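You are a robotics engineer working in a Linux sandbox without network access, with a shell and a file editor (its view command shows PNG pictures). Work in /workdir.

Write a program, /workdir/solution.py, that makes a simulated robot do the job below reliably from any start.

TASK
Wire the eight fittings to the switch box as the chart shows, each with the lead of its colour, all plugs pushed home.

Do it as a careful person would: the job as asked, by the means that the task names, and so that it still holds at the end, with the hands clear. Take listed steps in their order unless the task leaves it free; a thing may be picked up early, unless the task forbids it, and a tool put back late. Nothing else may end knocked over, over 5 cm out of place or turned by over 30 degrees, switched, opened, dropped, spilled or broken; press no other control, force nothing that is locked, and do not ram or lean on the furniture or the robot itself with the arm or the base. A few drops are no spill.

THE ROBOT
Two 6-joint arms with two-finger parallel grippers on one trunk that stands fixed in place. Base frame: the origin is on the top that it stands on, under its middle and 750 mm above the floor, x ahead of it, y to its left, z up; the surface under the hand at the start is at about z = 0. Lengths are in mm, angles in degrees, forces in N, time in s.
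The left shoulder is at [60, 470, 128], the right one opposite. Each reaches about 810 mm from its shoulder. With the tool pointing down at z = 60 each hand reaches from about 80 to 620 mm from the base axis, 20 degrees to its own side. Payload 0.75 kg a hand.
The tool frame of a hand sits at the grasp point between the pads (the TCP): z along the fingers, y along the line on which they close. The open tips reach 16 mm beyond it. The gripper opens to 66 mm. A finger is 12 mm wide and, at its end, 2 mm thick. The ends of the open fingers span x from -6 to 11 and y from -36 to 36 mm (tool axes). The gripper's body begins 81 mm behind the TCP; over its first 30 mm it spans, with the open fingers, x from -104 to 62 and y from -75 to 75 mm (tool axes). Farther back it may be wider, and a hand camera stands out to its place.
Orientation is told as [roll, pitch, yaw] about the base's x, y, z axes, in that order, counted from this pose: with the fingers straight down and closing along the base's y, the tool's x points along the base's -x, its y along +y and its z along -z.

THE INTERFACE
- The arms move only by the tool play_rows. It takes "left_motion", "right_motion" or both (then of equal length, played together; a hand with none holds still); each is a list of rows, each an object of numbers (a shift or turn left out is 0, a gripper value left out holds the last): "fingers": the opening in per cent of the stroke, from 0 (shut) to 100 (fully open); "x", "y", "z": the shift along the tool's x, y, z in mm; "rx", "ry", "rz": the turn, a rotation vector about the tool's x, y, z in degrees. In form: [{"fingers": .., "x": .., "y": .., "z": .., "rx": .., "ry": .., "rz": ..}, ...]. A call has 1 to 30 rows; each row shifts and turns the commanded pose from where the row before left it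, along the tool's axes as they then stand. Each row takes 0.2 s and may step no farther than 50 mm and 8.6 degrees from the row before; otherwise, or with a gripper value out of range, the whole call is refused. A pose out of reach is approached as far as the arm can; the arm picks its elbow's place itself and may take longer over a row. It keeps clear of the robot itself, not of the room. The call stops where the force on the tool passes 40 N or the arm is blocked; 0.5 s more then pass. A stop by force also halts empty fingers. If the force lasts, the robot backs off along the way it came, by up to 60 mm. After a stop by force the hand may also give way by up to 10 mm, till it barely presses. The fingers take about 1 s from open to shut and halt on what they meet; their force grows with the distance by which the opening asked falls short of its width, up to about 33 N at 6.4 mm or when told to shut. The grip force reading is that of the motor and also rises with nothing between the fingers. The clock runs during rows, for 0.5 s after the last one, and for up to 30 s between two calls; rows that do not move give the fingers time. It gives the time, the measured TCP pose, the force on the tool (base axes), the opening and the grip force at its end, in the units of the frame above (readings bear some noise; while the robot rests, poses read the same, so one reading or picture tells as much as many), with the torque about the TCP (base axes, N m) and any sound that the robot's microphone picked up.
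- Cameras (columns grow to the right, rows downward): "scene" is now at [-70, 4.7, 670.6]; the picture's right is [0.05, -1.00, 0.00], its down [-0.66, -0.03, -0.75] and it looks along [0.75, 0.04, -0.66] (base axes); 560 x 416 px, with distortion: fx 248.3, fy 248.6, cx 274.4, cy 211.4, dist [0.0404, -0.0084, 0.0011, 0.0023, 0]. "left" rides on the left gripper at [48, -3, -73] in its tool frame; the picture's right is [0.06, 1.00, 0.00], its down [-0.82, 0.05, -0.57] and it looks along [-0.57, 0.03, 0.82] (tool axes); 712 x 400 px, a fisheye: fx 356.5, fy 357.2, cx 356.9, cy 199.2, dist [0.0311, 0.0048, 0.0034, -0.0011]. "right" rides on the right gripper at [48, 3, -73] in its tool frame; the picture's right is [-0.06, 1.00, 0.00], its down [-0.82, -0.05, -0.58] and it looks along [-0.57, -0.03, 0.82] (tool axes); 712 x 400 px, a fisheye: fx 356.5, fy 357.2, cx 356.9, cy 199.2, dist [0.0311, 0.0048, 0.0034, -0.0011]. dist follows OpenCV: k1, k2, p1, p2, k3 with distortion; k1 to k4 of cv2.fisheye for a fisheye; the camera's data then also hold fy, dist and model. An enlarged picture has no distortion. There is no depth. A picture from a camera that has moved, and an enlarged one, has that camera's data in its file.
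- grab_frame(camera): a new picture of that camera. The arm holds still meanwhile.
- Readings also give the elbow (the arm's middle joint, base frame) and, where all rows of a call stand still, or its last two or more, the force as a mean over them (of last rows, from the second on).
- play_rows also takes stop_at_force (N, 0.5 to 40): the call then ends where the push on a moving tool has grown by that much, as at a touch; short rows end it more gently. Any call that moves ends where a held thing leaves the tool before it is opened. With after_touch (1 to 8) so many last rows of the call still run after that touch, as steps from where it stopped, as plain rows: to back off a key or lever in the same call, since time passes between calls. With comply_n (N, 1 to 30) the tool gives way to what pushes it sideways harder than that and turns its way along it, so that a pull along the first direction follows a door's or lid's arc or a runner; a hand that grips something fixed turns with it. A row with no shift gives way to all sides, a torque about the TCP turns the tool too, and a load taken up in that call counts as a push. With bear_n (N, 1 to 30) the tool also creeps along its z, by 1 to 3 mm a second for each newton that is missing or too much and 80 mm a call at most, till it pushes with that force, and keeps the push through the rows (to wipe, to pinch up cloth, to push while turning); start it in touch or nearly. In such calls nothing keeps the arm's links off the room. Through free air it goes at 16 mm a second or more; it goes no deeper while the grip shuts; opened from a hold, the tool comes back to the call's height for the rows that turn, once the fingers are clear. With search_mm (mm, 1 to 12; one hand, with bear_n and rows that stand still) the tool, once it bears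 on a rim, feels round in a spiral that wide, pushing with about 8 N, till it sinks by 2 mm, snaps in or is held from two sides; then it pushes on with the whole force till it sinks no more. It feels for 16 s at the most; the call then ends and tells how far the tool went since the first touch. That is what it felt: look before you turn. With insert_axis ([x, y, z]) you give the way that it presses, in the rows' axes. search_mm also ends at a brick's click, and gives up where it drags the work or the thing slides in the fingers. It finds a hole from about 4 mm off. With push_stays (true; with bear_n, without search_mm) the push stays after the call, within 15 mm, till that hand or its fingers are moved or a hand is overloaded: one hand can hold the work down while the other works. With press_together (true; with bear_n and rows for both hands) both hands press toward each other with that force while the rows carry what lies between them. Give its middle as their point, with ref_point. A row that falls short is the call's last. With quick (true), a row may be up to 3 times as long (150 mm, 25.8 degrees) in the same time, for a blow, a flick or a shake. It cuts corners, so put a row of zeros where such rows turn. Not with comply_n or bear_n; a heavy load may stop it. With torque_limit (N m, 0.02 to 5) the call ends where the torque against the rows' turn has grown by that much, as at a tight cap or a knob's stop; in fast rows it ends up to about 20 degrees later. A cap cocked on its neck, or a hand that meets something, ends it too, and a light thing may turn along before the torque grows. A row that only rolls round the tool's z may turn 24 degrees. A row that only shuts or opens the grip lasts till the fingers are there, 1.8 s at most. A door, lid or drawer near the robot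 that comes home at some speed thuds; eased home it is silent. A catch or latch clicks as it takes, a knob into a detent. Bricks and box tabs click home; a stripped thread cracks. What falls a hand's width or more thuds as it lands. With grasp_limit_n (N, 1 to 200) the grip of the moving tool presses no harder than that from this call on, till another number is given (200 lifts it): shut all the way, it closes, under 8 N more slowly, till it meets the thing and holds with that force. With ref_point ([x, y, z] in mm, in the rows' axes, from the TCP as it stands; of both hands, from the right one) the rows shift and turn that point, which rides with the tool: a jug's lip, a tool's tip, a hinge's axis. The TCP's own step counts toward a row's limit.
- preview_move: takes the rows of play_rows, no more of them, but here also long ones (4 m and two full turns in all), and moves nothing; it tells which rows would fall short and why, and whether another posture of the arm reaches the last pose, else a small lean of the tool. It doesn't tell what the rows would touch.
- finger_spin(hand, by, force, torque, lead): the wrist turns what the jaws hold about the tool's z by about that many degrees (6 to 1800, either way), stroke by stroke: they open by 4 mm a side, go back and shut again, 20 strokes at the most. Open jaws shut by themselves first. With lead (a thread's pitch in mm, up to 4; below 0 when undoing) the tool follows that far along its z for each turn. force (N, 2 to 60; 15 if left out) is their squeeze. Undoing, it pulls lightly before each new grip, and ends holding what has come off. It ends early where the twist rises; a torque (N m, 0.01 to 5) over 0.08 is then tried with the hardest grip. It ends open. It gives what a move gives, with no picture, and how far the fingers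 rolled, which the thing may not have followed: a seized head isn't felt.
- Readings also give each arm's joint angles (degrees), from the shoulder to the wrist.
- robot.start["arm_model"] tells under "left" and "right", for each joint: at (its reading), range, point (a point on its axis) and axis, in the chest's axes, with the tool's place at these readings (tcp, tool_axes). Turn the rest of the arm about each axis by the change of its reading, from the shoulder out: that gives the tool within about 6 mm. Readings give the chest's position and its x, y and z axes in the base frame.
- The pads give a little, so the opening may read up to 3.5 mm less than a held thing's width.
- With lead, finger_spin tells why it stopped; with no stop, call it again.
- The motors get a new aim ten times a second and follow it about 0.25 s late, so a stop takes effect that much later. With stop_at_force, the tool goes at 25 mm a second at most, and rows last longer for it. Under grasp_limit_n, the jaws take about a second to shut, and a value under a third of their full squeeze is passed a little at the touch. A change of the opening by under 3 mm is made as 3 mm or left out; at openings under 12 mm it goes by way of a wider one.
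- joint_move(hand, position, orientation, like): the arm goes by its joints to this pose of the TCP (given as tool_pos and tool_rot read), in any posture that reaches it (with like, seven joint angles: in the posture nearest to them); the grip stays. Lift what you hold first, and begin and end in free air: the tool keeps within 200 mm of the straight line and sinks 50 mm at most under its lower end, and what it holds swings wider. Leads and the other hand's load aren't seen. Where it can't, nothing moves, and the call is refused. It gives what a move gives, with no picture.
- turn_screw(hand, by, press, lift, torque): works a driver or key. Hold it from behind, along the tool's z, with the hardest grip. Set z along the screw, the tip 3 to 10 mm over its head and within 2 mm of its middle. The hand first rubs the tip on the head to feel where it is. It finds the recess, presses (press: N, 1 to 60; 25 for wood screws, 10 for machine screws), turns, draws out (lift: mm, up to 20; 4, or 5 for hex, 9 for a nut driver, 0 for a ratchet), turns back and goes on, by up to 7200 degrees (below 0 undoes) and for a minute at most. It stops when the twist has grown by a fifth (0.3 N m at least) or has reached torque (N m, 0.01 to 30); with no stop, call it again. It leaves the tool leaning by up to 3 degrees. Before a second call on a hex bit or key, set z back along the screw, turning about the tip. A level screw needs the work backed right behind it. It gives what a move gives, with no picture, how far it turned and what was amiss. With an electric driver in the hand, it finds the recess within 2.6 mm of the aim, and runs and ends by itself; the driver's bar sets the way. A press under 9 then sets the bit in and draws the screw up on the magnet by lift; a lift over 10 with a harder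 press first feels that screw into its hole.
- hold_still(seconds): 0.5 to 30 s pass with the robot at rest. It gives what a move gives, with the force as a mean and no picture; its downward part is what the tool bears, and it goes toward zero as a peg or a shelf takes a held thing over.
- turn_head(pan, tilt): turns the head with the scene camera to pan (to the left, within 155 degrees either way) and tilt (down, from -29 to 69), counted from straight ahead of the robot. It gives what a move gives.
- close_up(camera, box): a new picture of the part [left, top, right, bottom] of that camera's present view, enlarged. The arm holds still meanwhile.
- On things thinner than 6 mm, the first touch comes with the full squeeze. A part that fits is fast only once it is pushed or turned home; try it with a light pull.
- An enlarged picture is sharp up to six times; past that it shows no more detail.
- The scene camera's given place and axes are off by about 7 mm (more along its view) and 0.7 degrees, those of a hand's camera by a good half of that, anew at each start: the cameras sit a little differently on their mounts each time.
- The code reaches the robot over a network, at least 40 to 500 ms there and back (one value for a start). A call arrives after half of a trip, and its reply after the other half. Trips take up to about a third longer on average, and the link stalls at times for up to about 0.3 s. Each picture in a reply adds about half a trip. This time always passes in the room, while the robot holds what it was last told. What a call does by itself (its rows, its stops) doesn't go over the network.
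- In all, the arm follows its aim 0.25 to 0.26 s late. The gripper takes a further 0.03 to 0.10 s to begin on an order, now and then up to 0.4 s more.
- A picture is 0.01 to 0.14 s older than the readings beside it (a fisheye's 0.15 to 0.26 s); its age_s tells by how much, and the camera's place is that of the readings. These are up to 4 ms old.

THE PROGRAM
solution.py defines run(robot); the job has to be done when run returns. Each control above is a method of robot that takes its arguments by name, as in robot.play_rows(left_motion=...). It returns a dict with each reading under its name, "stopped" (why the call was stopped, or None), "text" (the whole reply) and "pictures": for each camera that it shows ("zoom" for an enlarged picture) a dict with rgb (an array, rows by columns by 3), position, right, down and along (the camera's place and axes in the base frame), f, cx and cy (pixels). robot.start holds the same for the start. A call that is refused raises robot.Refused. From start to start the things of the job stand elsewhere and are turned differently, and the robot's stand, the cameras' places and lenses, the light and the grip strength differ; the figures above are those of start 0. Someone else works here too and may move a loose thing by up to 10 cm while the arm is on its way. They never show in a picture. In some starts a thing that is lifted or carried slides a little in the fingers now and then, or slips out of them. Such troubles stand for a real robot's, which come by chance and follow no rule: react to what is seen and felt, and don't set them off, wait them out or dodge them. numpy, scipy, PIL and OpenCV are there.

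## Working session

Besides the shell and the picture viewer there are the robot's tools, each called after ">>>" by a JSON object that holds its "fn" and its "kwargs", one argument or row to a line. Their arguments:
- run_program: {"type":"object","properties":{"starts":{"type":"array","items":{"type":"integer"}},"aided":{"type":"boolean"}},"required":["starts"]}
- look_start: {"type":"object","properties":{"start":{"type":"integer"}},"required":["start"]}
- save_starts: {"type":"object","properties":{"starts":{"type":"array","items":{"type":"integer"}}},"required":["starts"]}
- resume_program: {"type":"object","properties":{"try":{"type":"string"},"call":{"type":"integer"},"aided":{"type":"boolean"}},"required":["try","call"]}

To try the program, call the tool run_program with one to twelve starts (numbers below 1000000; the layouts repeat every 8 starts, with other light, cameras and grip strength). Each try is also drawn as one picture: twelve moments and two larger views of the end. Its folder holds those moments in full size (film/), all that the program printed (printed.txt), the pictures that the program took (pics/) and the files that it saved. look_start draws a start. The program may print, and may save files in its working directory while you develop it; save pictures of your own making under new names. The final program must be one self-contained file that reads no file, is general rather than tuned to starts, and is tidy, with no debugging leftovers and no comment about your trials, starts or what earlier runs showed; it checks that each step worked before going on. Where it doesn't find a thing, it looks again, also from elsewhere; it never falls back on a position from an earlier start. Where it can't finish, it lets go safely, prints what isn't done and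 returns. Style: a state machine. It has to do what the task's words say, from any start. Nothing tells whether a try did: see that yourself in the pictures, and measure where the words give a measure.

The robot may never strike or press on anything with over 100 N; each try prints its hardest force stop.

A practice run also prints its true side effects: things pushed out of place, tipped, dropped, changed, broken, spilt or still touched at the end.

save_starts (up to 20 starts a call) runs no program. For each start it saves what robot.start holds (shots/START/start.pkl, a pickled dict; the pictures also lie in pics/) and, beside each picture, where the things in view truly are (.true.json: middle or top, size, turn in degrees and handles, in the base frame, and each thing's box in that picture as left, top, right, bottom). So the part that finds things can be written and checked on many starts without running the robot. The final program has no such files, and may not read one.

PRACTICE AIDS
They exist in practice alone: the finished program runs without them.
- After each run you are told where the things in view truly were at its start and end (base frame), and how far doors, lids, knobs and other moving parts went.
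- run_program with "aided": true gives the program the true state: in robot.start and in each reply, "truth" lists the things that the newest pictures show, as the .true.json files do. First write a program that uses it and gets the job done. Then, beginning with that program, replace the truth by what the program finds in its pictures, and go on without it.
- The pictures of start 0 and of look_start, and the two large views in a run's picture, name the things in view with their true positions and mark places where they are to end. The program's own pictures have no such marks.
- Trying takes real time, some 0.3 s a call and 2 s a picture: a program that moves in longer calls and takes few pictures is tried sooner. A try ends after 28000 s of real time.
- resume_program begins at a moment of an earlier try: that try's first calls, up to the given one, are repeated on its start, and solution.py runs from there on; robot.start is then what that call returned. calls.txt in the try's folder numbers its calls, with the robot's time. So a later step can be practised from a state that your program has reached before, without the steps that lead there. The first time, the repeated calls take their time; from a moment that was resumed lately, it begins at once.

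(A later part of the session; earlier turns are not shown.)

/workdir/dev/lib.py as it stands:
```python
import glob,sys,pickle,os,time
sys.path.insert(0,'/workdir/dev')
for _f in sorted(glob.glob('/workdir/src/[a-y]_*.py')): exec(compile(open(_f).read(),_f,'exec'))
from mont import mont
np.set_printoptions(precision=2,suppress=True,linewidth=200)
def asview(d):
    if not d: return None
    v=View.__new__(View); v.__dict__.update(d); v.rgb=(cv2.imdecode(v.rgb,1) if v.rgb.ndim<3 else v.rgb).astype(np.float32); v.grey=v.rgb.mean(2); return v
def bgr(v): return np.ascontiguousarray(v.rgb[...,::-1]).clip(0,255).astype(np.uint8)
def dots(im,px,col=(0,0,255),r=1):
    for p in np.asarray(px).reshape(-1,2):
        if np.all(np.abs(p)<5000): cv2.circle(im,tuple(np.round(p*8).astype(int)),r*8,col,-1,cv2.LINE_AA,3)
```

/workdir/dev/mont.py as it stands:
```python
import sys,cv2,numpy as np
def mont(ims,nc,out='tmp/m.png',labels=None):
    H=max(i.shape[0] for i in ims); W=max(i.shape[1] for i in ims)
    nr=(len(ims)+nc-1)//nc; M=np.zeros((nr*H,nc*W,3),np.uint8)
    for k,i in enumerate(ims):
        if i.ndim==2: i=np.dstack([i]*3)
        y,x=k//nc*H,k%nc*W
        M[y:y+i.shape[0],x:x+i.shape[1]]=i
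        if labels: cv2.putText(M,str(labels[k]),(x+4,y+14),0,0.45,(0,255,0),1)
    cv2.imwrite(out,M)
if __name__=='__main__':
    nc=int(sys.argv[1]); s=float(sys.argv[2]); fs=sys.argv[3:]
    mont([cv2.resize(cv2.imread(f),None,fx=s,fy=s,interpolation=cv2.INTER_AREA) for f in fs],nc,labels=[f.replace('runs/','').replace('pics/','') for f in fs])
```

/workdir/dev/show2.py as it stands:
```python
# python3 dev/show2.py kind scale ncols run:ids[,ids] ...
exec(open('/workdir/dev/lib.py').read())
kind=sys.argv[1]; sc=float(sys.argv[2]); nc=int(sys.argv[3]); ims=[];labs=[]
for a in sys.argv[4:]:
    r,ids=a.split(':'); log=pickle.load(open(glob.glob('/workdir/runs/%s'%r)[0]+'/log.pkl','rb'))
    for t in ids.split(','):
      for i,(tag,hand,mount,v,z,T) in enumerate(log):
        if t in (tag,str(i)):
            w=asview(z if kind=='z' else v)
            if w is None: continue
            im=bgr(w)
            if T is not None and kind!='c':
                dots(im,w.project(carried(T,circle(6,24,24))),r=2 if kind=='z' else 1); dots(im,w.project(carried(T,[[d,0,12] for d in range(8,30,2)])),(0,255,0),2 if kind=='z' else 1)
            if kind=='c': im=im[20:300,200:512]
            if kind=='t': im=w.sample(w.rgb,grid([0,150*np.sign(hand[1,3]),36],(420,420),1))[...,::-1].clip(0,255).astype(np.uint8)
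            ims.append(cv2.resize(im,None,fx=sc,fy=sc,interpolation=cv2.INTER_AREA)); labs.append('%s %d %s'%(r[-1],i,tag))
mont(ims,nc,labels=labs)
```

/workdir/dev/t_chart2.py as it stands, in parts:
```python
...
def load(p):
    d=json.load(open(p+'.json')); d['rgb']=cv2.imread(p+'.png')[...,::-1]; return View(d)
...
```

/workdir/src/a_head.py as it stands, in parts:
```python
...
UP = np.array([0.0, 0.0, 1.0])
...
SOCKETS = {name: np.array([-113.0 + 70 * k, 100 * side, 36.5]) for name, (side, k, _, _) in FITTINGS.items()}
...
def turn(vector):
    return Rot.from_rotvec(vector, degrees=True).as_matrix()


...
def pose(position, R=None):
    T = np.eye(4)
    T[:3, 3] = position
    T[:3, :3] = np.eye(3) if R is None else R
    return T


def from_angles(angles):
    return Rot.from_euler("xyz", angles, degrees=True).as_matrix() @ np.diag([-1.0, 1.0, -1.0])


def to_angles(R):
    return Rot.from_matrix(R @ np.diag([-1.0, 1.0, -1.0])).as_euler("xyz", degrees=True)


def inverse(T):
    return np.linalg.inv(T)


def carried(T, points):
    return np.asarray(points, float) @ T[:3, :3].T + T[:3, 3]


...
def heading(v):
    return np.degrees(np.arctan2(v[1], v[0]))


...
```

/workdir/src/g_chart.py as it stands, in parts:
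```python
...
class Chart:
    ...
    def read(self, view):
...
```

View /workdir/tmp/m.png

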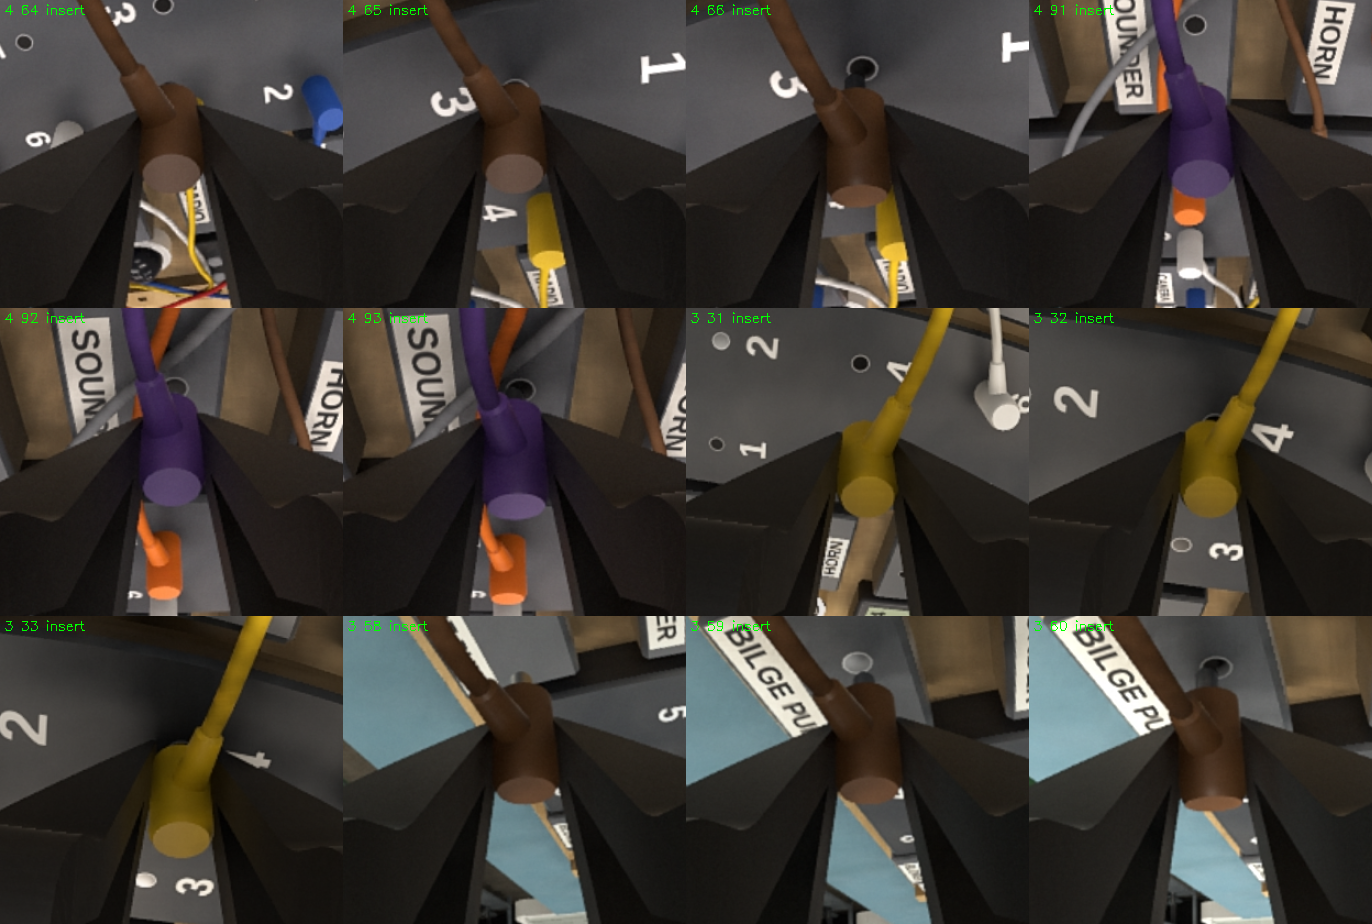

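```bash
cd /workdir; cat > dev/an_seat.py <<'EOF'
exec(open('/workdir/dev/lib.py').read())
import re
np.set_printoptions(precision=1)
for r in sys.argv[1:]:
    log=pickle.load(open(r+'/log.pkl','rb')); txt=open(r+'/log.txt').read().split('\nlocate t')[1:]
    for t in txt:
        goal=t.split('\n')[0].split('-> ')[1]; col=t.split()[1]
        if 'insert t' not in t: continue
        ins=t.split('insert t')[1].split('\nre')[0]; ids=[int(i) for i in re.findall(r'\[(\d+)\] top',ins)]
        h0,T0=log[ids[0]][1],log[ids[0]][5]; h2,T2=log[ids[-1]][1],log[ids[-1]][5]; held=inverse(h0)@T0
        az=heading(h2[:3,1])-90; R=turn(az*UP)   # along the direction the camera looks
        e=lambda T:(carried(T,-5*UP)-SOCKETS[goal])@R+5*UP
        m=re.search(r'trim t \S+ \[(.*?)\] \[(.*?)\]',ins); Ht=pose(np.array(m[1].split(),float),from_angles(np.array(m[2].split(),float)))
        print('%-7s %-11s'%(col,goal),'ok ' if re.search(r"snap'\]\n    press",ins.split('press')[0]+'press') else 'BAD','trimmed',e(Ht@held),'end by old hold',e(h2@held),'seen',e(T2),'lean',(np.degrees(T2[:3,2])@R)[:2],'tilt %.0f'%to_angles(Ht[:3,:3])[1])
EOF
python3 dev/an_seat.py runs/021_start{4,3} | cut -c1-175
```

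```text
WHITE   STERN LIGHT ok  trimmed [-0.4 -0.5 11.3] end by old hold [ 0.2  0.  -0.2] seen [ 0.  -0.  -0.1] lean [-0.1 -0.2] tilt -0
WHITE   6           ok  trimmed [-1.1 -1.4  9.8] end by old hold [ 0.3 -0.1 -0.3] seen [ 0.2 -0.  -0.1] lean [-0.5 -0.3] tilt -14
YELLOW  BLOWER      ok  trimmed [-0.1  0.3 15.1] end by old hold [-0.1  0.3 -0.1] seen [-0.5  0.2  0.3] lean [-0.4 -0.2] tilt -21
YELLOW  4           ok  trimmed [ 0.2  0.5 13.2] end by old hold [-0.1  0.2 -0.3] seen [ 0.2  0.1 -0.2] lean [-0.5  0.1] tilt -5
BLUE    CAMERA      ok  trimmed [-0.5 -0.2 12.8] end by old hold [ 0.3  0.1 -0.4] seen [ 0.4  0.  -0.3] lean [-0.   0.6] tilt 1
BLUE    2           ok  trimmed [ 0.4  0.1 13.5] end by old hold [ 0.4  0.2 -0.5] seen [ 0.2  0.1 -0.3] lean [0.2 0.1] tilt -1
RED     RADIO       ok  trimmed [-0.1 -0.  14.2] end by old hold [ 0.1  0.  -0.3] seen [-0.1  0.  -0.2] lean [ 0.6 -0.1] tilt 1
RED     8           ok  trimmed [-1.2 -0.8 12.8] end by old hold [-0.   0.  -0.2] seen [ 0.1 -0.1 -0.2] lean [-0.4 -0. ] tilt -24
BROWN   BILGE PUMP  BAD trimmed [ 0.7 -1.3 12.5] end by old hold [ 1.   0.4 -0.5] seen [ 0.1  0.6 -0.2] lean [0.8 0.3] tilt -24
BROWN   3           BAD trimmed [-0.1 -0.5 13.2] end by old hold [ 7.7 -1.7  5.8] seen [ 1.7 -2.8 13.2] lean [-0.5  4.8] tilt -15
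GREY    BOW LIGHT   ok  trimmed [ 0.2 -0.1 12.6] end by old hold [-0.   0.4 -0.5] seen [ 0.1  0.3 -0.5] lean [-0.3  0.2] tilt -1
GREY    7           ok  trimmed [ 0.9  0.2 16.3] end by old hold [ 0.3  0.1 -0.3] seen [ 0.2  0.1 -0.3] lean [-0.3 -0.8] tilt -35
ORANGE  HORN        ok  trimmed [-0.4  0.1 14.5] end by old hold [-0.2  0.2 -0.2] seen [-0.3  0.3 -0.2] lean [-0.1 -0.1] tilt -2
ORANGE  5           ok  trimmed [-0.  -0.1 14.8] end by old hold [ 0.6  0.6 -0.2] seen [ 0.2  0.3 -0.1] lean [2.5 0.7] tilt -30
PURPLE  SOUNDER     BAD trimmed [-0.4  0.1 14.5] end by old hold [ 4.1 -1.9  5.6] seen [ 1.2 -1.8  8.8] lean [9.  0.9] tilt -16
PURPLE  1           ok  trimmed [-0.4 -0.2 11.4] end by old hold [-0.3  0.6 -0.2] seen [-0.2  0.6 -0.2] lean [-0.2 -0.6] tilt -10
WHITE   STERN LIGHT ok  trimmed [ 0.1  0.3 12.8] end by old hold [ 0.4 -0.1 -0.4] seen [ 0.3  0.  -0.1] lean [ 0.2 -0.2] tilt -2
WHITE   6           ok  trimmed [-0.3 -0.1 11.5] end by old hold [ 0.1  0.  -0.5] seen [ 0.3 -0.  -0.2] lean [-1.1  0.3] tilt -15
YELLOW  BLOWER      ok  trimmed [ 0.4 -0.3 11.9] end by old hold [ 0.2  0.  -0.5] seen [ 0.6 -0.2 -0.3] lean [-0.8  0.1] tilt -20
YELLOW  4           BAD trimmed [ 0.4  0.4 11.7] end by old hold [ 2.5 -0.2 -4.7] seen [ 4.4  0.3 -9. ] lean [ 2.8 -3.9] tilt -5
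BLUE    CAMERA      ok  trimmed [ 0.2 -0.2 13.6] end by old hold [ 0.1  0.  -0.4] seen [ 0.2 -0.1 -0.2] lean [-0.1 -0.1] tilt 0
BLUE    2           ok  trimmed [-0.6 -0.3 12. ] end by old hold [ 0.1 -0.4 -0.1] seen [ 0.2 -0.3  0.1] lean [-0.7 -0.5] tilt 1
RED     RADIO       ok  trimmed [-0.5 -0.2 13.6] end by old hold [ 0.3  0.1 -0.5] seen [-0.1  0.  -0.3] lean [0.4 0.3] tilt 1
RED     8           ok  trimmed [-0.4  0.  12.1] end by old hold [-0.2  0.1 -0.3] seen [ 0.1  0.  -0.3] lean [-0.7  0.7] tilt -25
BROWN   BILGE PUMP  BAD trimmed [ 0.1  0.2 13.5] end by old hold [ 5.7 -1.9  6.4] seen [ 1.7 -1.9  8.9] lean [9.1 2. ] tilt -29
BROWN   3           ok  trimmed [ 0.2 -1.  14.8] end by old hold [ 0.2  0.5 -0.5] seen [-0.   0.3 -0.3] lean [0.  0.5] tilt -15
GREY    BOW LIGHT   ok  trimmed [-0.5 -0.2 11.5] end by old hold [ 0.9  0.3 -0.6] seen [-0.2  0.3 -0.1] lean [2.8 0.1] tilt -1
GREY    7           ok  trimmed [ 0.3 -0.2 12.4] end by old hold [ 1.   0.1 -0.2] seen [0.1 0.3 0. ] lean [ 2.4 -0.9] tilt -36
ORANGE  HORN        ok  trimmed [ 0.3 -0.2 10.6] end by old hold [ 0.3  0.1 -0.5] seen [-0.2  0.2 -0.4] lean [1.  0.1] tilt -2
ORANGE  5           ok  trimmed [ 0.6 -1.1 15. ] end by old hold [ 0.6  0.4 -0.5] seen [ 0.2  0.2 -0.3] lean [1.1 0.4] tilt -30
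PURPLE  SOUNDER     BAD trimmed [-0.2  0.  11. ] end by old hold [1.1 0.2 1.4] seen [0.3 0.3 2.1] lean [ 2.9 -0. ] tilt -16
PURPLE  1           ok  trimmed [-0.5  0.1 12. ] end by old hold [-0.3  0.6 -0.8] seen [-0.3  0.6 -0.6] lean [-0.1 -0.1] tilt -15
```

```bash
cd /workdir; python3 dev/show2.py t 0.9 4 021_start4:overview 021_start3:overview | head; python3 - <<'EOF'
import cv2
im=cv2.imread('/workdir/tmp/m.png'); print(im.shape)
EOF
```

```text
(1512, 1512, 3)
```

View /workdir/tmp/m.png

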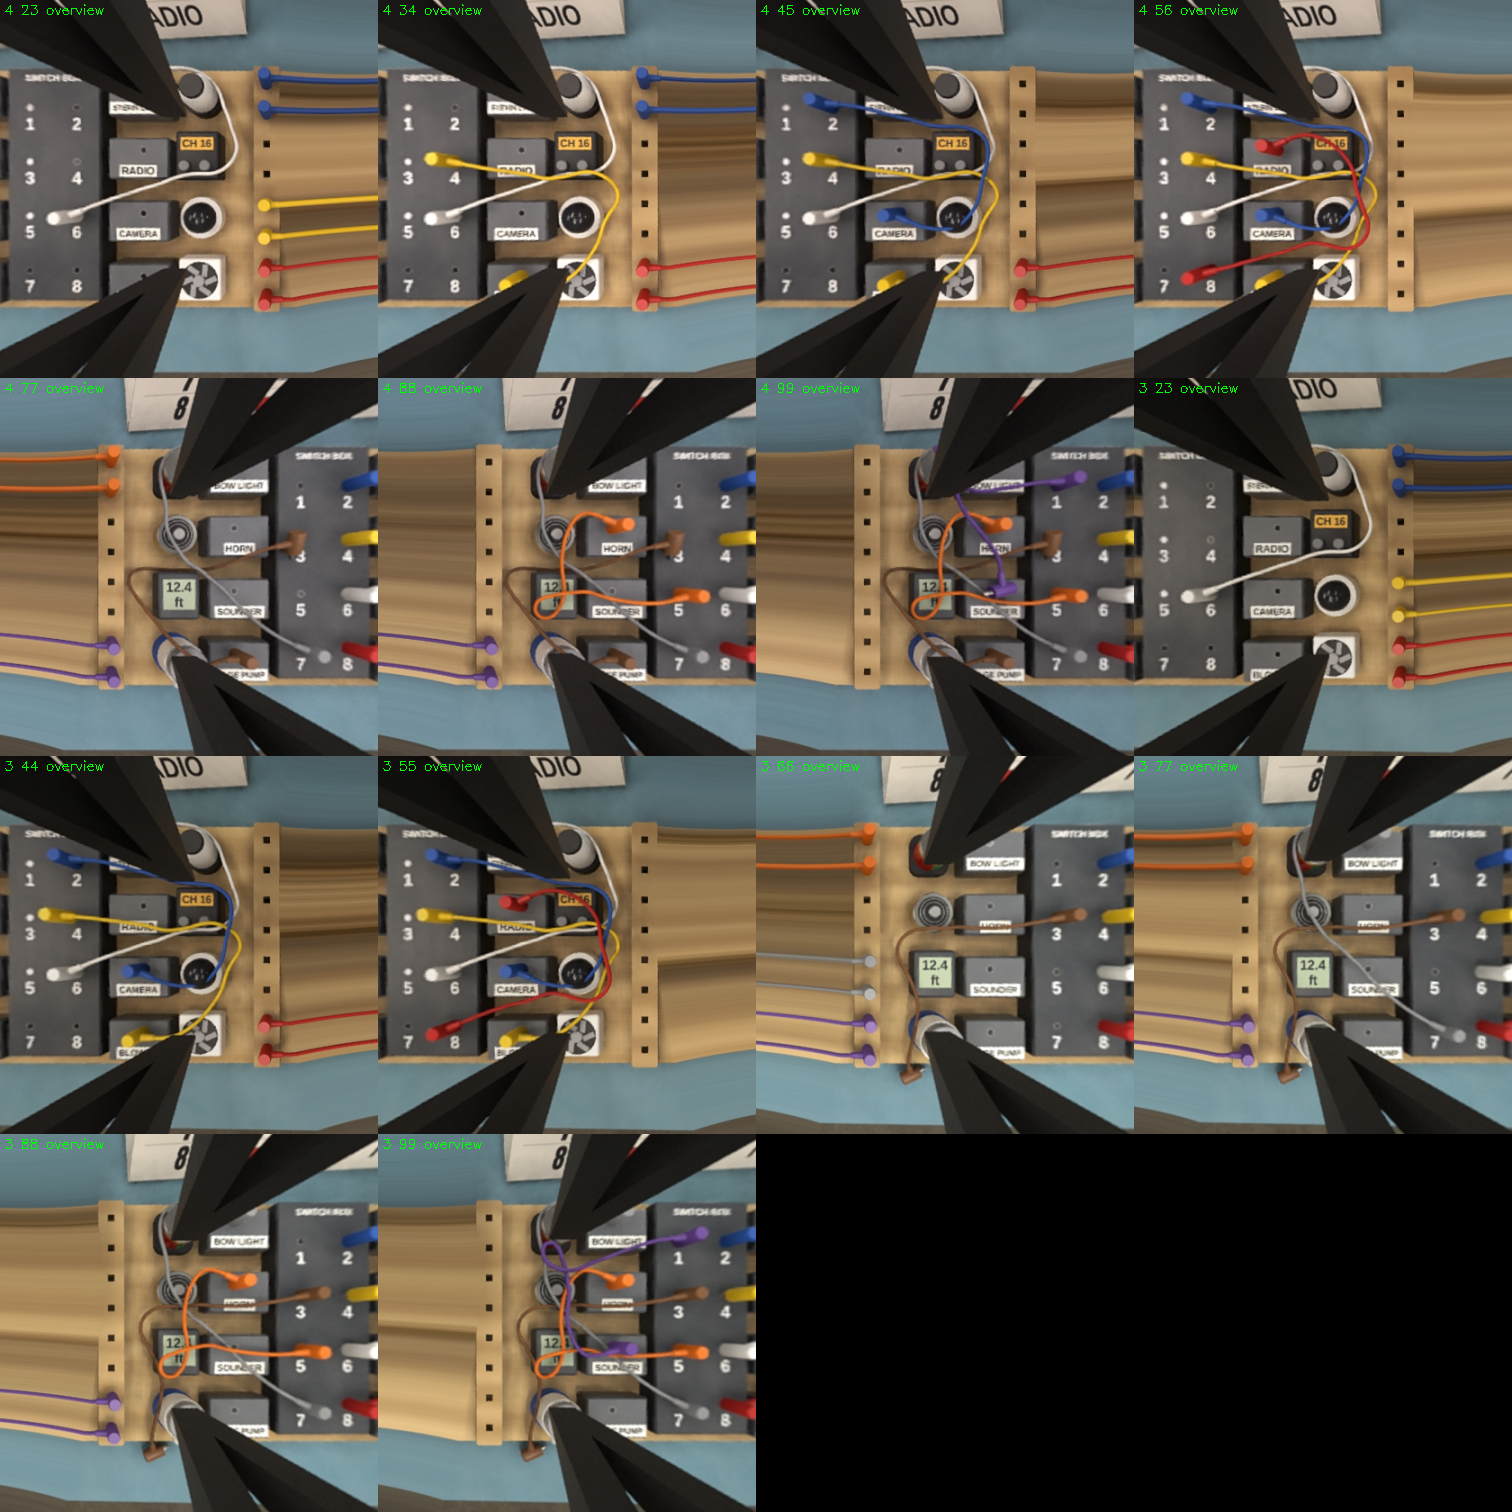

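```bash
cd /workdir; ls; ls src dev runs; wc -l src/*.py; cat mk.sh
```

```text
__pycache__
dev
mk.sh
pics
runs
shots
solution.py
src
start0
tmp
dev:
an_err.py
an_fric.py
an_fric2.py
an_seat.py
ba0.py
ba1.py
ba2.py
ba3.py
ba4.py
ba5.py
brief.py
exp_fric.py
fake.py
font.py
geo.py
kin.py
lib.py
log.py
mock.py
mock_extra.py
mont.py
show.py
show2.py
t_chart0.py
t_chart1.py
t_chart2.py
t_geo.py
t_scene.py
t_top.py
tips.py
view.py
x1.py
x2.py
x3.py
x4.py
x5.py

runs:
002_start1
003_start0
004_start0
005_start0
006_start1
006_start2
006_start3
006_start4
006_start5
006_start6
006_start7
006_start8
009_start4
010_start4
011_start13
011_start4
012_start13
012_start4
013_start4
014_start4
015_start4
016_start4
017_start4
018_start1
018_start2
018_start3
018_start48
018_start5
018_start6
018_start7
018_start8
019_start3
019_start4
019_start5
019_start7
020_start2
020_start3
020_start4
020_start5
021_start2
021_start3
021_start4
021_start5

src:
a_head.py
b_view.py
c_marks.py
d_arm.py
e_plug.py
g_chart.py
h_plan.py
j_job.py
  115 src/a_head.py
  136 src/b_view.py
  127 src/c_marks.py
  289 src/d_arm.py
  117 src/e_plug.py
   70 src/g_chart.py
   45 src/h_plan.py
  229 src/j_job.py
 1128 total
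#!/bin/bash
cd /workdir; cat src/[a-y]_*.py dev/log.py dev/$1.py > solution.py; python3 -m py_compile solution.py && wc -l solution.py; date
```

```bash
cd /workdir; cat src/a_head.py src/b_view.py src/c_marks.py
```

```text
"""Wires the eight fittings to the switch box as the chart shows.

Lengths are in mm, angles in degrees, forces in N. Poses are 4 x 4 matrices. The board's frame has its
origin under the middle of the switch box, x along the box and away from the robot, and z as in the base.
"""
import copy
import itertools

import cv2
import numpy as np
from scipy.optimize import least_squares, linear_sum_assignment
from scipy.spatial.transform import Rotation as Rot

SIDES = {"left": 1, "right": -1}
UP = np.array([0.0, 0.0, 1.0])

# The board and what stands on it.
PANEL_Z = 36.3
FITTINGS = {  # name: (side, place in its row, width of its label, width of the label's text)
    "BOW LIGHT": (-1, 0, 63.1, 55.8), "HORN": (-1, 1, 34.4, 29.5),
    "SOUNDER": (-1, 2, 55.2, 48.4), "BILGE PUMP": (-1, 3, 63.1, 56.0),
    "STERN LIGHT": (1, 0, 63.1, 55.8), "RADIO": (1, 1, 41.3, 35.6),
    "CAMERA": (1, 2, 48.1, 42.1), "BLOWER": (1, 3, 48.2, 42.4),
}
SOCKETS = {name: np.array([-113.0 + 70 * k, 100 * side, 36.5]) for name, (side, k, _, _) in FITTINGS.items()}
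SOCKETS.update({str(n + 1): np.array([-90.0 + 60 * (n // 2), 52 * (n % 2) - 26, 36.5]) for n in range(8)})
RAILS = {(side, k): np.array([-122.5 + 35 * k, 235 * side, 24]) for side in (-1, 1) for k in range(8)}

# The colours of leads, as shares of white.
COLOURS = {
    "RED": (0.78, 0.22, 0.21), "ORANGE": (0.97, 0.53, 0.22), "YELLOW": (0.97, 0.83, 0.23), "BLUE": (0.27, 0.39, 0.71),
    "PURPLE": (0.45, 0.33, 0.64), "BROWN": (0.54, 0.37, 0.25), "GREY": (0.62, 0.63, 0.63), "WHITE": (0.97, 0.97, 0.96),
}

# A plug's frame: the origin where the pin leaves the barrel, z up the barrel, x toward the cable.
BARREL_HEIGHT, BARREL_RADIUS, TOP_RADIUS, PIN_LENGTH, BOOT_HEIGHT = 24.0, 7.0, 6.0, 9.5, 12.0

# The inner face of an open finger, in the tool's frame.
FINGER_OUTLINE = np.array([[20.2, 33, -14.6], [9.4, 33, 16], [-1, 33, 16], [-6.3, 33, -14.6]])


class Trouble(Exception):
    """A step did not work out."""


# ---------------------------------------------------------------- poses

def turn(vector):
    return Rot.from_rotvec(vector, degrees=True).as_matrix()


def turn_of(R):
    return Rot.from_matrix(R).as_rotvec(degrees=True)


def pose(position, R=None):
    T = np.eye(4)
    T[:3, 3] = position
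    T[:3, :3] = np.eye(3) if R is None else R
    return T


def from_angles(angles):
    return Rot.from_euler("xyz", angles, degrees=True).as_matrix() @ np.diag([-1.0, 1.0, -1.0])


def to_angles(R):
    return Rot.from_matrix(R @ np.diag([-1.0, 1.0, -1.0])).as_euler("xyz", degrees=True)


def inverse(T):
    return np.linalg.inv(T)


def carried(T, points):
    return np.asarray(points, float) @ T[:3, :3].T + T[:3, 3]


def nudged(T, step):
    """The pose shifted by step[:3] and turned about its own origin by step[3:]."""
    return pose(T[:3, 3] + step[:3], turn(step[3:]) @ T[:3, :3])


def gap(T, goal):
    """The step that nudges T to the goal."""
    return np.r_[goal[:3, 3] - T[:3, 3], turn_of(goal[:3, :3] @ T[:3, :3].T)]


def raised(T, height):
    return pose(T[:3, 3] + height * UP, T[:3, :3])


def unit(v):
    return v / np.maximum(np.linalg.norm(v, axis=-1, keepdims=True), 1e-9)


def length(v):
    return np.linalg.norm(v, axis=-1)



def heading(v):
    return np.degrees(np.arctan2(v[1], v[0]))


def direction(azimuth):
    return np.array([np.cos(np.radians(azimuth)), np.sin(np.radians(azimuth)), 0.0])


def wrapped(angle):
    return (angle + 180) % 360 - 180


def upright(place, azimuth):
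    return pose(place, turn(azimuth * UP))

# ---------------------------------------------------------------- pictures

class View:
    """A picture with its lens and its camera's pose T in some frame."""

    def __init__(self, picture):
        self.rgb = np.asarray(picture["rgb"], np.float32)
        self.grey = self.rgb.mean(2)
        self.model = picture.get("model")
        self.f = np.array([picture["f"], picture.get("fy", picture["f"])], float)
        self.c = np.array([picture["cx"], picture["cy"]], float)
        self.dist = np.array(picture.get("dist", []), float)
        axes = np.array([picture["right"], picture["down"], picture["along"]], float).T
        self.read = pose(picture["position"], Rot.from_matrix(axes).as_matrix())
        self.T = self.read

    def within(self, frame):
        """The same view with its pose told in a frame that has the given pose."""
        view = copy.copy(self)
        view.T = inverse(frame) @ self.T
        return view

    def project(self, points, T=None):
        T = self.T if T is None else T
        X = (np.asarray(points, float) - T[:3, 3]) @ T[:3, :3]
        if self.model == "fisheye":
            r = np.hypot(X[..., 0], X[..., 1]) + 1e-9
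            t = np.minimum(np.arctan2(r, X[..., 2]), 1.5)
            xy = X[..., :2] * (t * np.polyval([*self.dist[::-1], 1], t * t) / r)[..., None]
        else:
            xy = X[..., :2] / np.maximum(X[..., 2:], 1e-3)
            if self.model == "radial":
                k1, k2, p1, p2, k3 = self.dist
                x, y = np.moveaxis(np.clip(xy, -1.8, 1.8), -1, 0)
                r2 = x * x + y * y
                g = np.polyval([k3, k2, k1, 1], r2)
                xy = np.stack([x * g + 2 * p1 * x * y + p2 * (r2 + 2 * x * x),
                               y * g + 2 * p2 * x * y + p1 * (r2 + 2 * y * y)], -1)
        return xy * self.f + self.c

    def rays(self, pixels):
        K = np.array([[self.f[0], 0, self.c[0]], [0, self.f[1], self.c[1]], [0, 0, 1]])
        undo = cv2.fisheye.undistortPoints if self.model == "fisheye" else cv2.undistortPoints
        flat = undo(np.asarray(pixels, float).reshape(-1, 1, 2), K, self.dist if self.model else None)
        return unit(np.c_[flat[:, 0], np.ones(len(flat))] @ self.T[:3, :3].T)

    def at_height(self, pixels, z):
        rays = self.rays(pixels)
        return self.T[:3, 3] + rays * ((z - self.T[2, 3]) / rays[:, 2])[:, None]

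    def inside(self, pixels, margin=0):
        size = np.array(self.grey.shape[::-1])
        return np.all((pixels >= margin) & (pixels <= size - 1 - margin), -1)

    def sample(self, image, points):
        """The image's values where a 2-D array of points is seen."""
        pixels = self.project(points).astype(np.float32)
        return cv2.remap(image, pixels[..., 0], pixels[..., 1], cv2.INTER_LINEAR, borderMode=cv2.BORDER_REPLICATE)


def grid(centre, shape, scale, down=(1, 0, 0), right=(0, 1, 0)):
    """Points of a flat patch of the given shape, at scale pixels to the mm."""
    rows, columns = ((np.arange(n) - (n - 1) / 2) / scale for n in shape)
    return np.asarray(centre, float) + rows[:, None, None] * np.asarray(down) + columns[None, :, None] * np.asarray(right)


def peaks(scores, count, apart):
    """The best places of a score map, from its middle and to a fraction of a pixel, each with its score."""
    scores, found = scores.copy(), []
    for _ in range(count):
        i, j = np.unravel_index(np.argmax(scores), scores.shape)
        if 0 < i < scores.shape[0] - 1 and 0 < j < scores.shape[1] - 1:
            lines = scores[i - 1:i + 2, j], scores[i, j - 1:j + 2]
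            fine = [(c - a) / (2 * max(2 * b - a - c, 1e-6)) for a, b, c in lines]
            found.append((np.array([i, j]) + fine - (np.array(scores.shape) - 1) / 2, float(scores[i, j])))
        scores[max(i - apart, 0):i + apart + 1, max(j - apart, 0):j + apart + 1] = -1
    return found


# Bold sans lettering as strokes: advance, then lines of x,y in hundredths of the font's size
# (capitals are 69 high). A line that begins with ~ is drawn as a smooth curve.
GLYPHS = {
    " ": (28, ""),
    "A": (72, "8,-4 35,70|37,70 64,-4|20,23 52,23"),
    "B": (72, "14,-9 14,78|~14,63 44,63 57,60 57,41 44,36 14,36|~14,36 46,36 61,31 61,9 46,5 14,5"),
    "C": (72, "~62,50 56,64 22,66 11,48 11,21 22,3 55,4 63,20"),
    "D": (72, "14,-9 14,78|~14,63 36,63 61,58 61,11 38,6 14,6"),
    "E": (67, "14,-9 14,78|14,63 56,63|14,35 53,35|14,6 58,6"),
    "F": (61, "14,-9 14,78|14,63 55,63|14,33 52,33"),
    "G": (78, "~63,51 57,64 22,66 11,48 11,21 22,3 52,3 64,13|64,13 64,31 44,31"),
    "H": (72, "14,-9 14,78|58,-9 58,78|14,35 58,35"),
    "I": (28, "14,-9 14,78"),
    "L": (61, "14,-9 14,78|14,6 53,6"),
    "M": (83, "13,-9 13,78|70,-9 70,78|19,70 42,2 65,70"),
    "N": (72, "13,-9 13,78|59,-9 59,78|15,70 57,-1"),
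    "O": (78, "~39,64 22,64 11,48 11,21 22,5 39,5|~39,64 56,64 66,48 66,21 56,5 39,5"),
    "P": (67, "14,-9 14,78|~14,63 42,63 56,59 56,35 42,30 14,30"),
    "R": (72, "14,-9 14,78|~14,63 45,63 59,59 59,37 45,32 14,32|42,31 64,-4"),
    "S": (67, "~54,53 50,64 18,65 10,49 20,39 47,32 58,22 51,4 15,4 10,16"),
    "T": (61, "30,-9 30,63|6,63 55,63"),
    "U": (72, "~13,78 13,24 16,4 55,4 59,24 59,78"),
    "W": (94, "7,73 26,-2|27,-2 47,70 67,-2|68,-2 87,73"),
    "X": (67, "10,73 60,-4|57,73 6,-4"),
    "Y": (67, "7,73 33,30 60,73|33,30 33,-9"),
    "1": (56, "30,78 30,5|11,5 48,5|28,64 12,53"),
    "2": (56, "~10,53 14,65 40,65 45,47 34,35 16,21 10,5|10,5 47,5"),
    "3": (56, "~10,54 15,65 40,65 45,48 36,36 25,35|~25,35 38,35 47,26 43,4 15,4 9,16"),
    "4": (56, "39,-9 39,78|36,68 6,20|6,19 49,19"),
    "5": (56, "44,64 15,64 13,35|~13,35 26,42 44,40 47,16 38,4 15,4 10,14"),
    "6": (56, "~44,57 38,66 17,64 10,44 10,20 17,4 39,4 46,18 42,38 22,41 12,28"),
    "7": (56, "9,63 45,63|~45,61 32,42 23,18 23,-9"),
    "8": (56, "~28,36 13,41 11,58 20,65 36,65 45,58 43,41 28,36|~28,36 11,31 8,12 18,4 38,4 48,12 45,31 28,36"),
}


def lettering(text, width, height, scale):
    """Coverage (0 to 1) of a text that fills width x height mm (one may be None), at scale pixels to the mm."""
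    canvas = np.zeros((69 * 2, 200 * len(text)), np.uint8)
    left = 0
    for letter in text:
        advance, strokes = GLYPHS[letter]
        for stroke in filter(None, strokes.split("|")):
            line = np.array([p.split(",") for p in stroke.lstrip("~").split()], float)
            for _ in range(3 * stroke.startswith("~")):
                cut = np.stack([0.75 * line[:-1] + 0.25 * line[1:], 0.25 * line[:-1] + 0.75 * line[1:]], 1)
                line = np.vstack([line[0], cut.reshape(-1, 2), line[-1]])
            points = np.round((line * [1, -1] + [left, 69]) * 2).astype(np.int32)
            cv2.polylines(canvas, [points], False, 255, 25)
        left += advance
    inked = np.flatnonzero(canvas.any(0))
    canvas = canvas[:, inked[0]:inked[-1] + 1].astype(np.float32) / 255
    aspect = canvas.shape[1] / canvas.shape[0]
    width, height = width or height * aspect, height or width / aspect
    return cv2.resize(canvas, (round(width * scale), round(height * scale)), interpolation=cv2.INTER_AREA)


# ---------------------------------------------------------------- marks on the board

MARK_SCALE = 4


def label_picture(text, width, text_width):
    """A white label with its text, on a rim of the grey block."""
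    ink = lettering(text, text_width, None, MARK_SCALE)
    rim = round(1.5 * MARK_SCALE)
    plate = np.ones((round(13.2 * MARK_SCALE), round(width * MARK_SCALE)), np.float32)
    i, j = (np.array(plate.shape) - ink.shape) // 2
    plate[i:i + ink.shape[0], j:j + ink.shape[1]] -= 0.85 * ink
    return np.pad(plate, rim, constant_values=0.3)


def board_marks():
    """The printed marks, each as (place, picture): whole ones, and ones cut into short pieces."""
    whole = [(np.array([-123.1, -0.3, PANEL_Z]), np.pad(lettering("SWITCH BOX", 61.8, None, MARK_SCALE), 8))]
    for name, place in SOCKETS.items():
        if name in FITTINGS:
            side, k, width, text_width = FITTINGS[name]
            whole.append((np.array([-90.2 + 70 * k, 94 * side, PANEL_Z]), label_picture(name, width, text_width)))
        else:
            digit = np.pad(lettering(name, None, 12.3, MARK_SCALE), 12)
            whole.append((np.array([place[0] + 17.8, place[1] - 0.3, PANEL_Z]), digit))
    pieces = []
    for place, picture in whole:
        count = max(1, round(picture.shape[1] / MARK_SCALE / 20))
        cuts = np.linspace(0, picture.shape[1], count + 1).round().astype(int)
        for a, b in zip(cuts, cuts[1:]):
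            pieces.append((place + [0, (a + b - picture.shape[1]) / 2 / MARK_SCALE, 0], picture[:, a:b]))
    return whole, pieces


WHOLE_MARKS, SHORT_MARKS = board_marks()


def find_mark(view, place, picture, radius, count=1, scale=MARK_SCALE, blur=0.0):
    """Where, within the radius, a mark seems to lie if the view's pose is right, with the scores."""
    pixels = view.project([place, place + [1, 0, 0], place + [0, 1, 0]])
    if not view.inside(pixels[0], 6):
        return []
    footprint = length(np.linalg.pinv((pixels[1:] - pixels[0]).T))
    if footprint.max() > 2.2:
        return []
    sigma = np.hypot(0.8 * footprint, blur) * scale
    picture = cv2.resize(picture, None, fx=scale / MARK_SCALE, fy=scale / MARK_SCALE, interpolation=cv2.INTER_AREA)
    picture = cv2.GaussianBlur(picture, (0, 0), sigmaX=sigma[1], sigmaY=sigma[0])
    patch = view.sample(view.grey, grid(place, np.array(picture.shape) + 2 * int(radius * scale), scale))
    if blur:
        patch = cv2.GaussianBlur(patch, (0, 0), blur * scale)
    scores = cv2.matchTemplate(patch, picture, cv2.TM_CCOEFF_NORMED)
    return [(place + [*(offset / scale), 0], score) for offset, score in peaks(scores, count, int(6 * scale))]


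def agreeing_marks(view, radius, marks=WHOLE_MARKS):
    """Marks, looked for far and wide, that fit one shift and turn of what bears them: (places, pixels)."""
    found = [(place, seen, score) for place, picture in marks
             for seen, score in find_mark(view, place, picture, radius, 3, 1, 1.0) if score > 0.55]
    if not found:
        return np.zeros((0, 3)), np.zeros((0, 2))
    places, seen, scores = map(np.array, zip(*found))
    a, b = places[:, :2] @ [1, 1j], seen[:, :2] @ [1, 1j]
    best = np.zeros(len(a), bool)
    for i, j in itertools.combinations(range(len(a)), 2):
        if abs(a[i] - a[j]) > 45:
            factor = (b[i] - b[j]) / (a[i] - a[j])
            agree = np.abs(b[i] + factor * (a - a[i]) - b) < 6
            if abs(factor - 1) < 0.3 and (scores - 0.4) @ agree > (scores - 0.4) @ best:
                best = agree
    return places[best], view.project(seen[best])


def near_marks(view, radius):
    """Pieces of marks found close to where they are expected: (places, pixels)."""
    found = [(place, seen) for place, picture in SHORT_MARKS
             for seen, score in find_mark(view, place, picture, radius) if score > 0.78]
    places, seen = np.array(found).reshape(-1, 2, 3).transpose(1, 0, 2)
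    return places, view.project(seen)


def fingertip_shift(view, grey, mount):
    """How far the open fingertips lie from where the camera's given mount puts them, with a score."""
    tips, pixels, scores = [], [], []
    half, reach = np.array([25, 30]), 45
    for side in (-1, 1):
        outline = FINGER_OUTLINE * [1, side, 1]
        tip = outline[1:3].mean(0)
        line = np.concatenate([np.linspace(a, b, 8) for a, b in zip(outline, outline[1:])])
        middle = view.project(tip, mount).round().astype(int)
        shape = np.full(4 * (2 * half[::-1] + 1), 255, np.uint8)
        cv2.fillPoly(shape, [np.round((view.project(line, mount) - middle + half + 0.5) * 4 - 0.5).astype(np.int32)], 0)
        shape = cv2.resize(shape, 2 * half + 1, interpolation=cv2.INTER_AREA).astype(np.float32)
        (left, top), (right, bottom) = middle - half - reach, middle + half + reach + 1
        patch = grey[top:bottom, left:right]
        dark = np.percentile(patch, 12)
        patch = np.clip(patch, dark + 10, dark + 50)
        match = cv2.matchTemplate(patch, cv2.GaussianBlur(shape, (0, 0), 1), cv2.TM_CCOEFF_NORMED)
        offset, score = (peaks(match, 1, 3) or [(np.zeros(2), 0.0)])[0]
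        tips.append(tip)
        pixels.append(view.project(tip, mount) + offset[::-1])
        scores.append(score)
    fit = least_squares(lambda shift: (view.project(np.array(tips) + shift, mount) - pixels).ravel(), np.zeros(3))
    return fit.x, min(scores) if np.abs(fit.fun).max() < 3 else 0.0



def board_in(view, middle):
    """The board's pose in the base frame, from a view that has it somewhere near the middle, or None."""
    best = (6, None)
    for yaw in (0, 12, -12, 24, -24):
        guess = upright(middle * [1, 1, 0], yaw)
        places, pixels = agreeing_marks(view.within(guess), 170)
        if len(places) > best[0]:
            seen = view.at_height(pixels, PANEL_Z)
            factor, shift = np.polyfit(places[:, :2] @ [1, 1j], seen[:, :2] @ [1, 1j], 1)
            best = len(places), upright([shift.real, shift.imag, 0], np.degrees(np.angle(factor)))
    return best[1]


def refitted(view, T, places, pixels, leeway):
    """The pose, near T, of something whose marks a view shows at these pixels."""
    def misfit(step):
        return np.r_[(view.project(carried(nudged(T, step), places)) - pixels).ravel(), step / np.array(leeway)]

    return nudged(T, least_squares(misfit, np.zeros(6), loss="soft_l1").x)
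```

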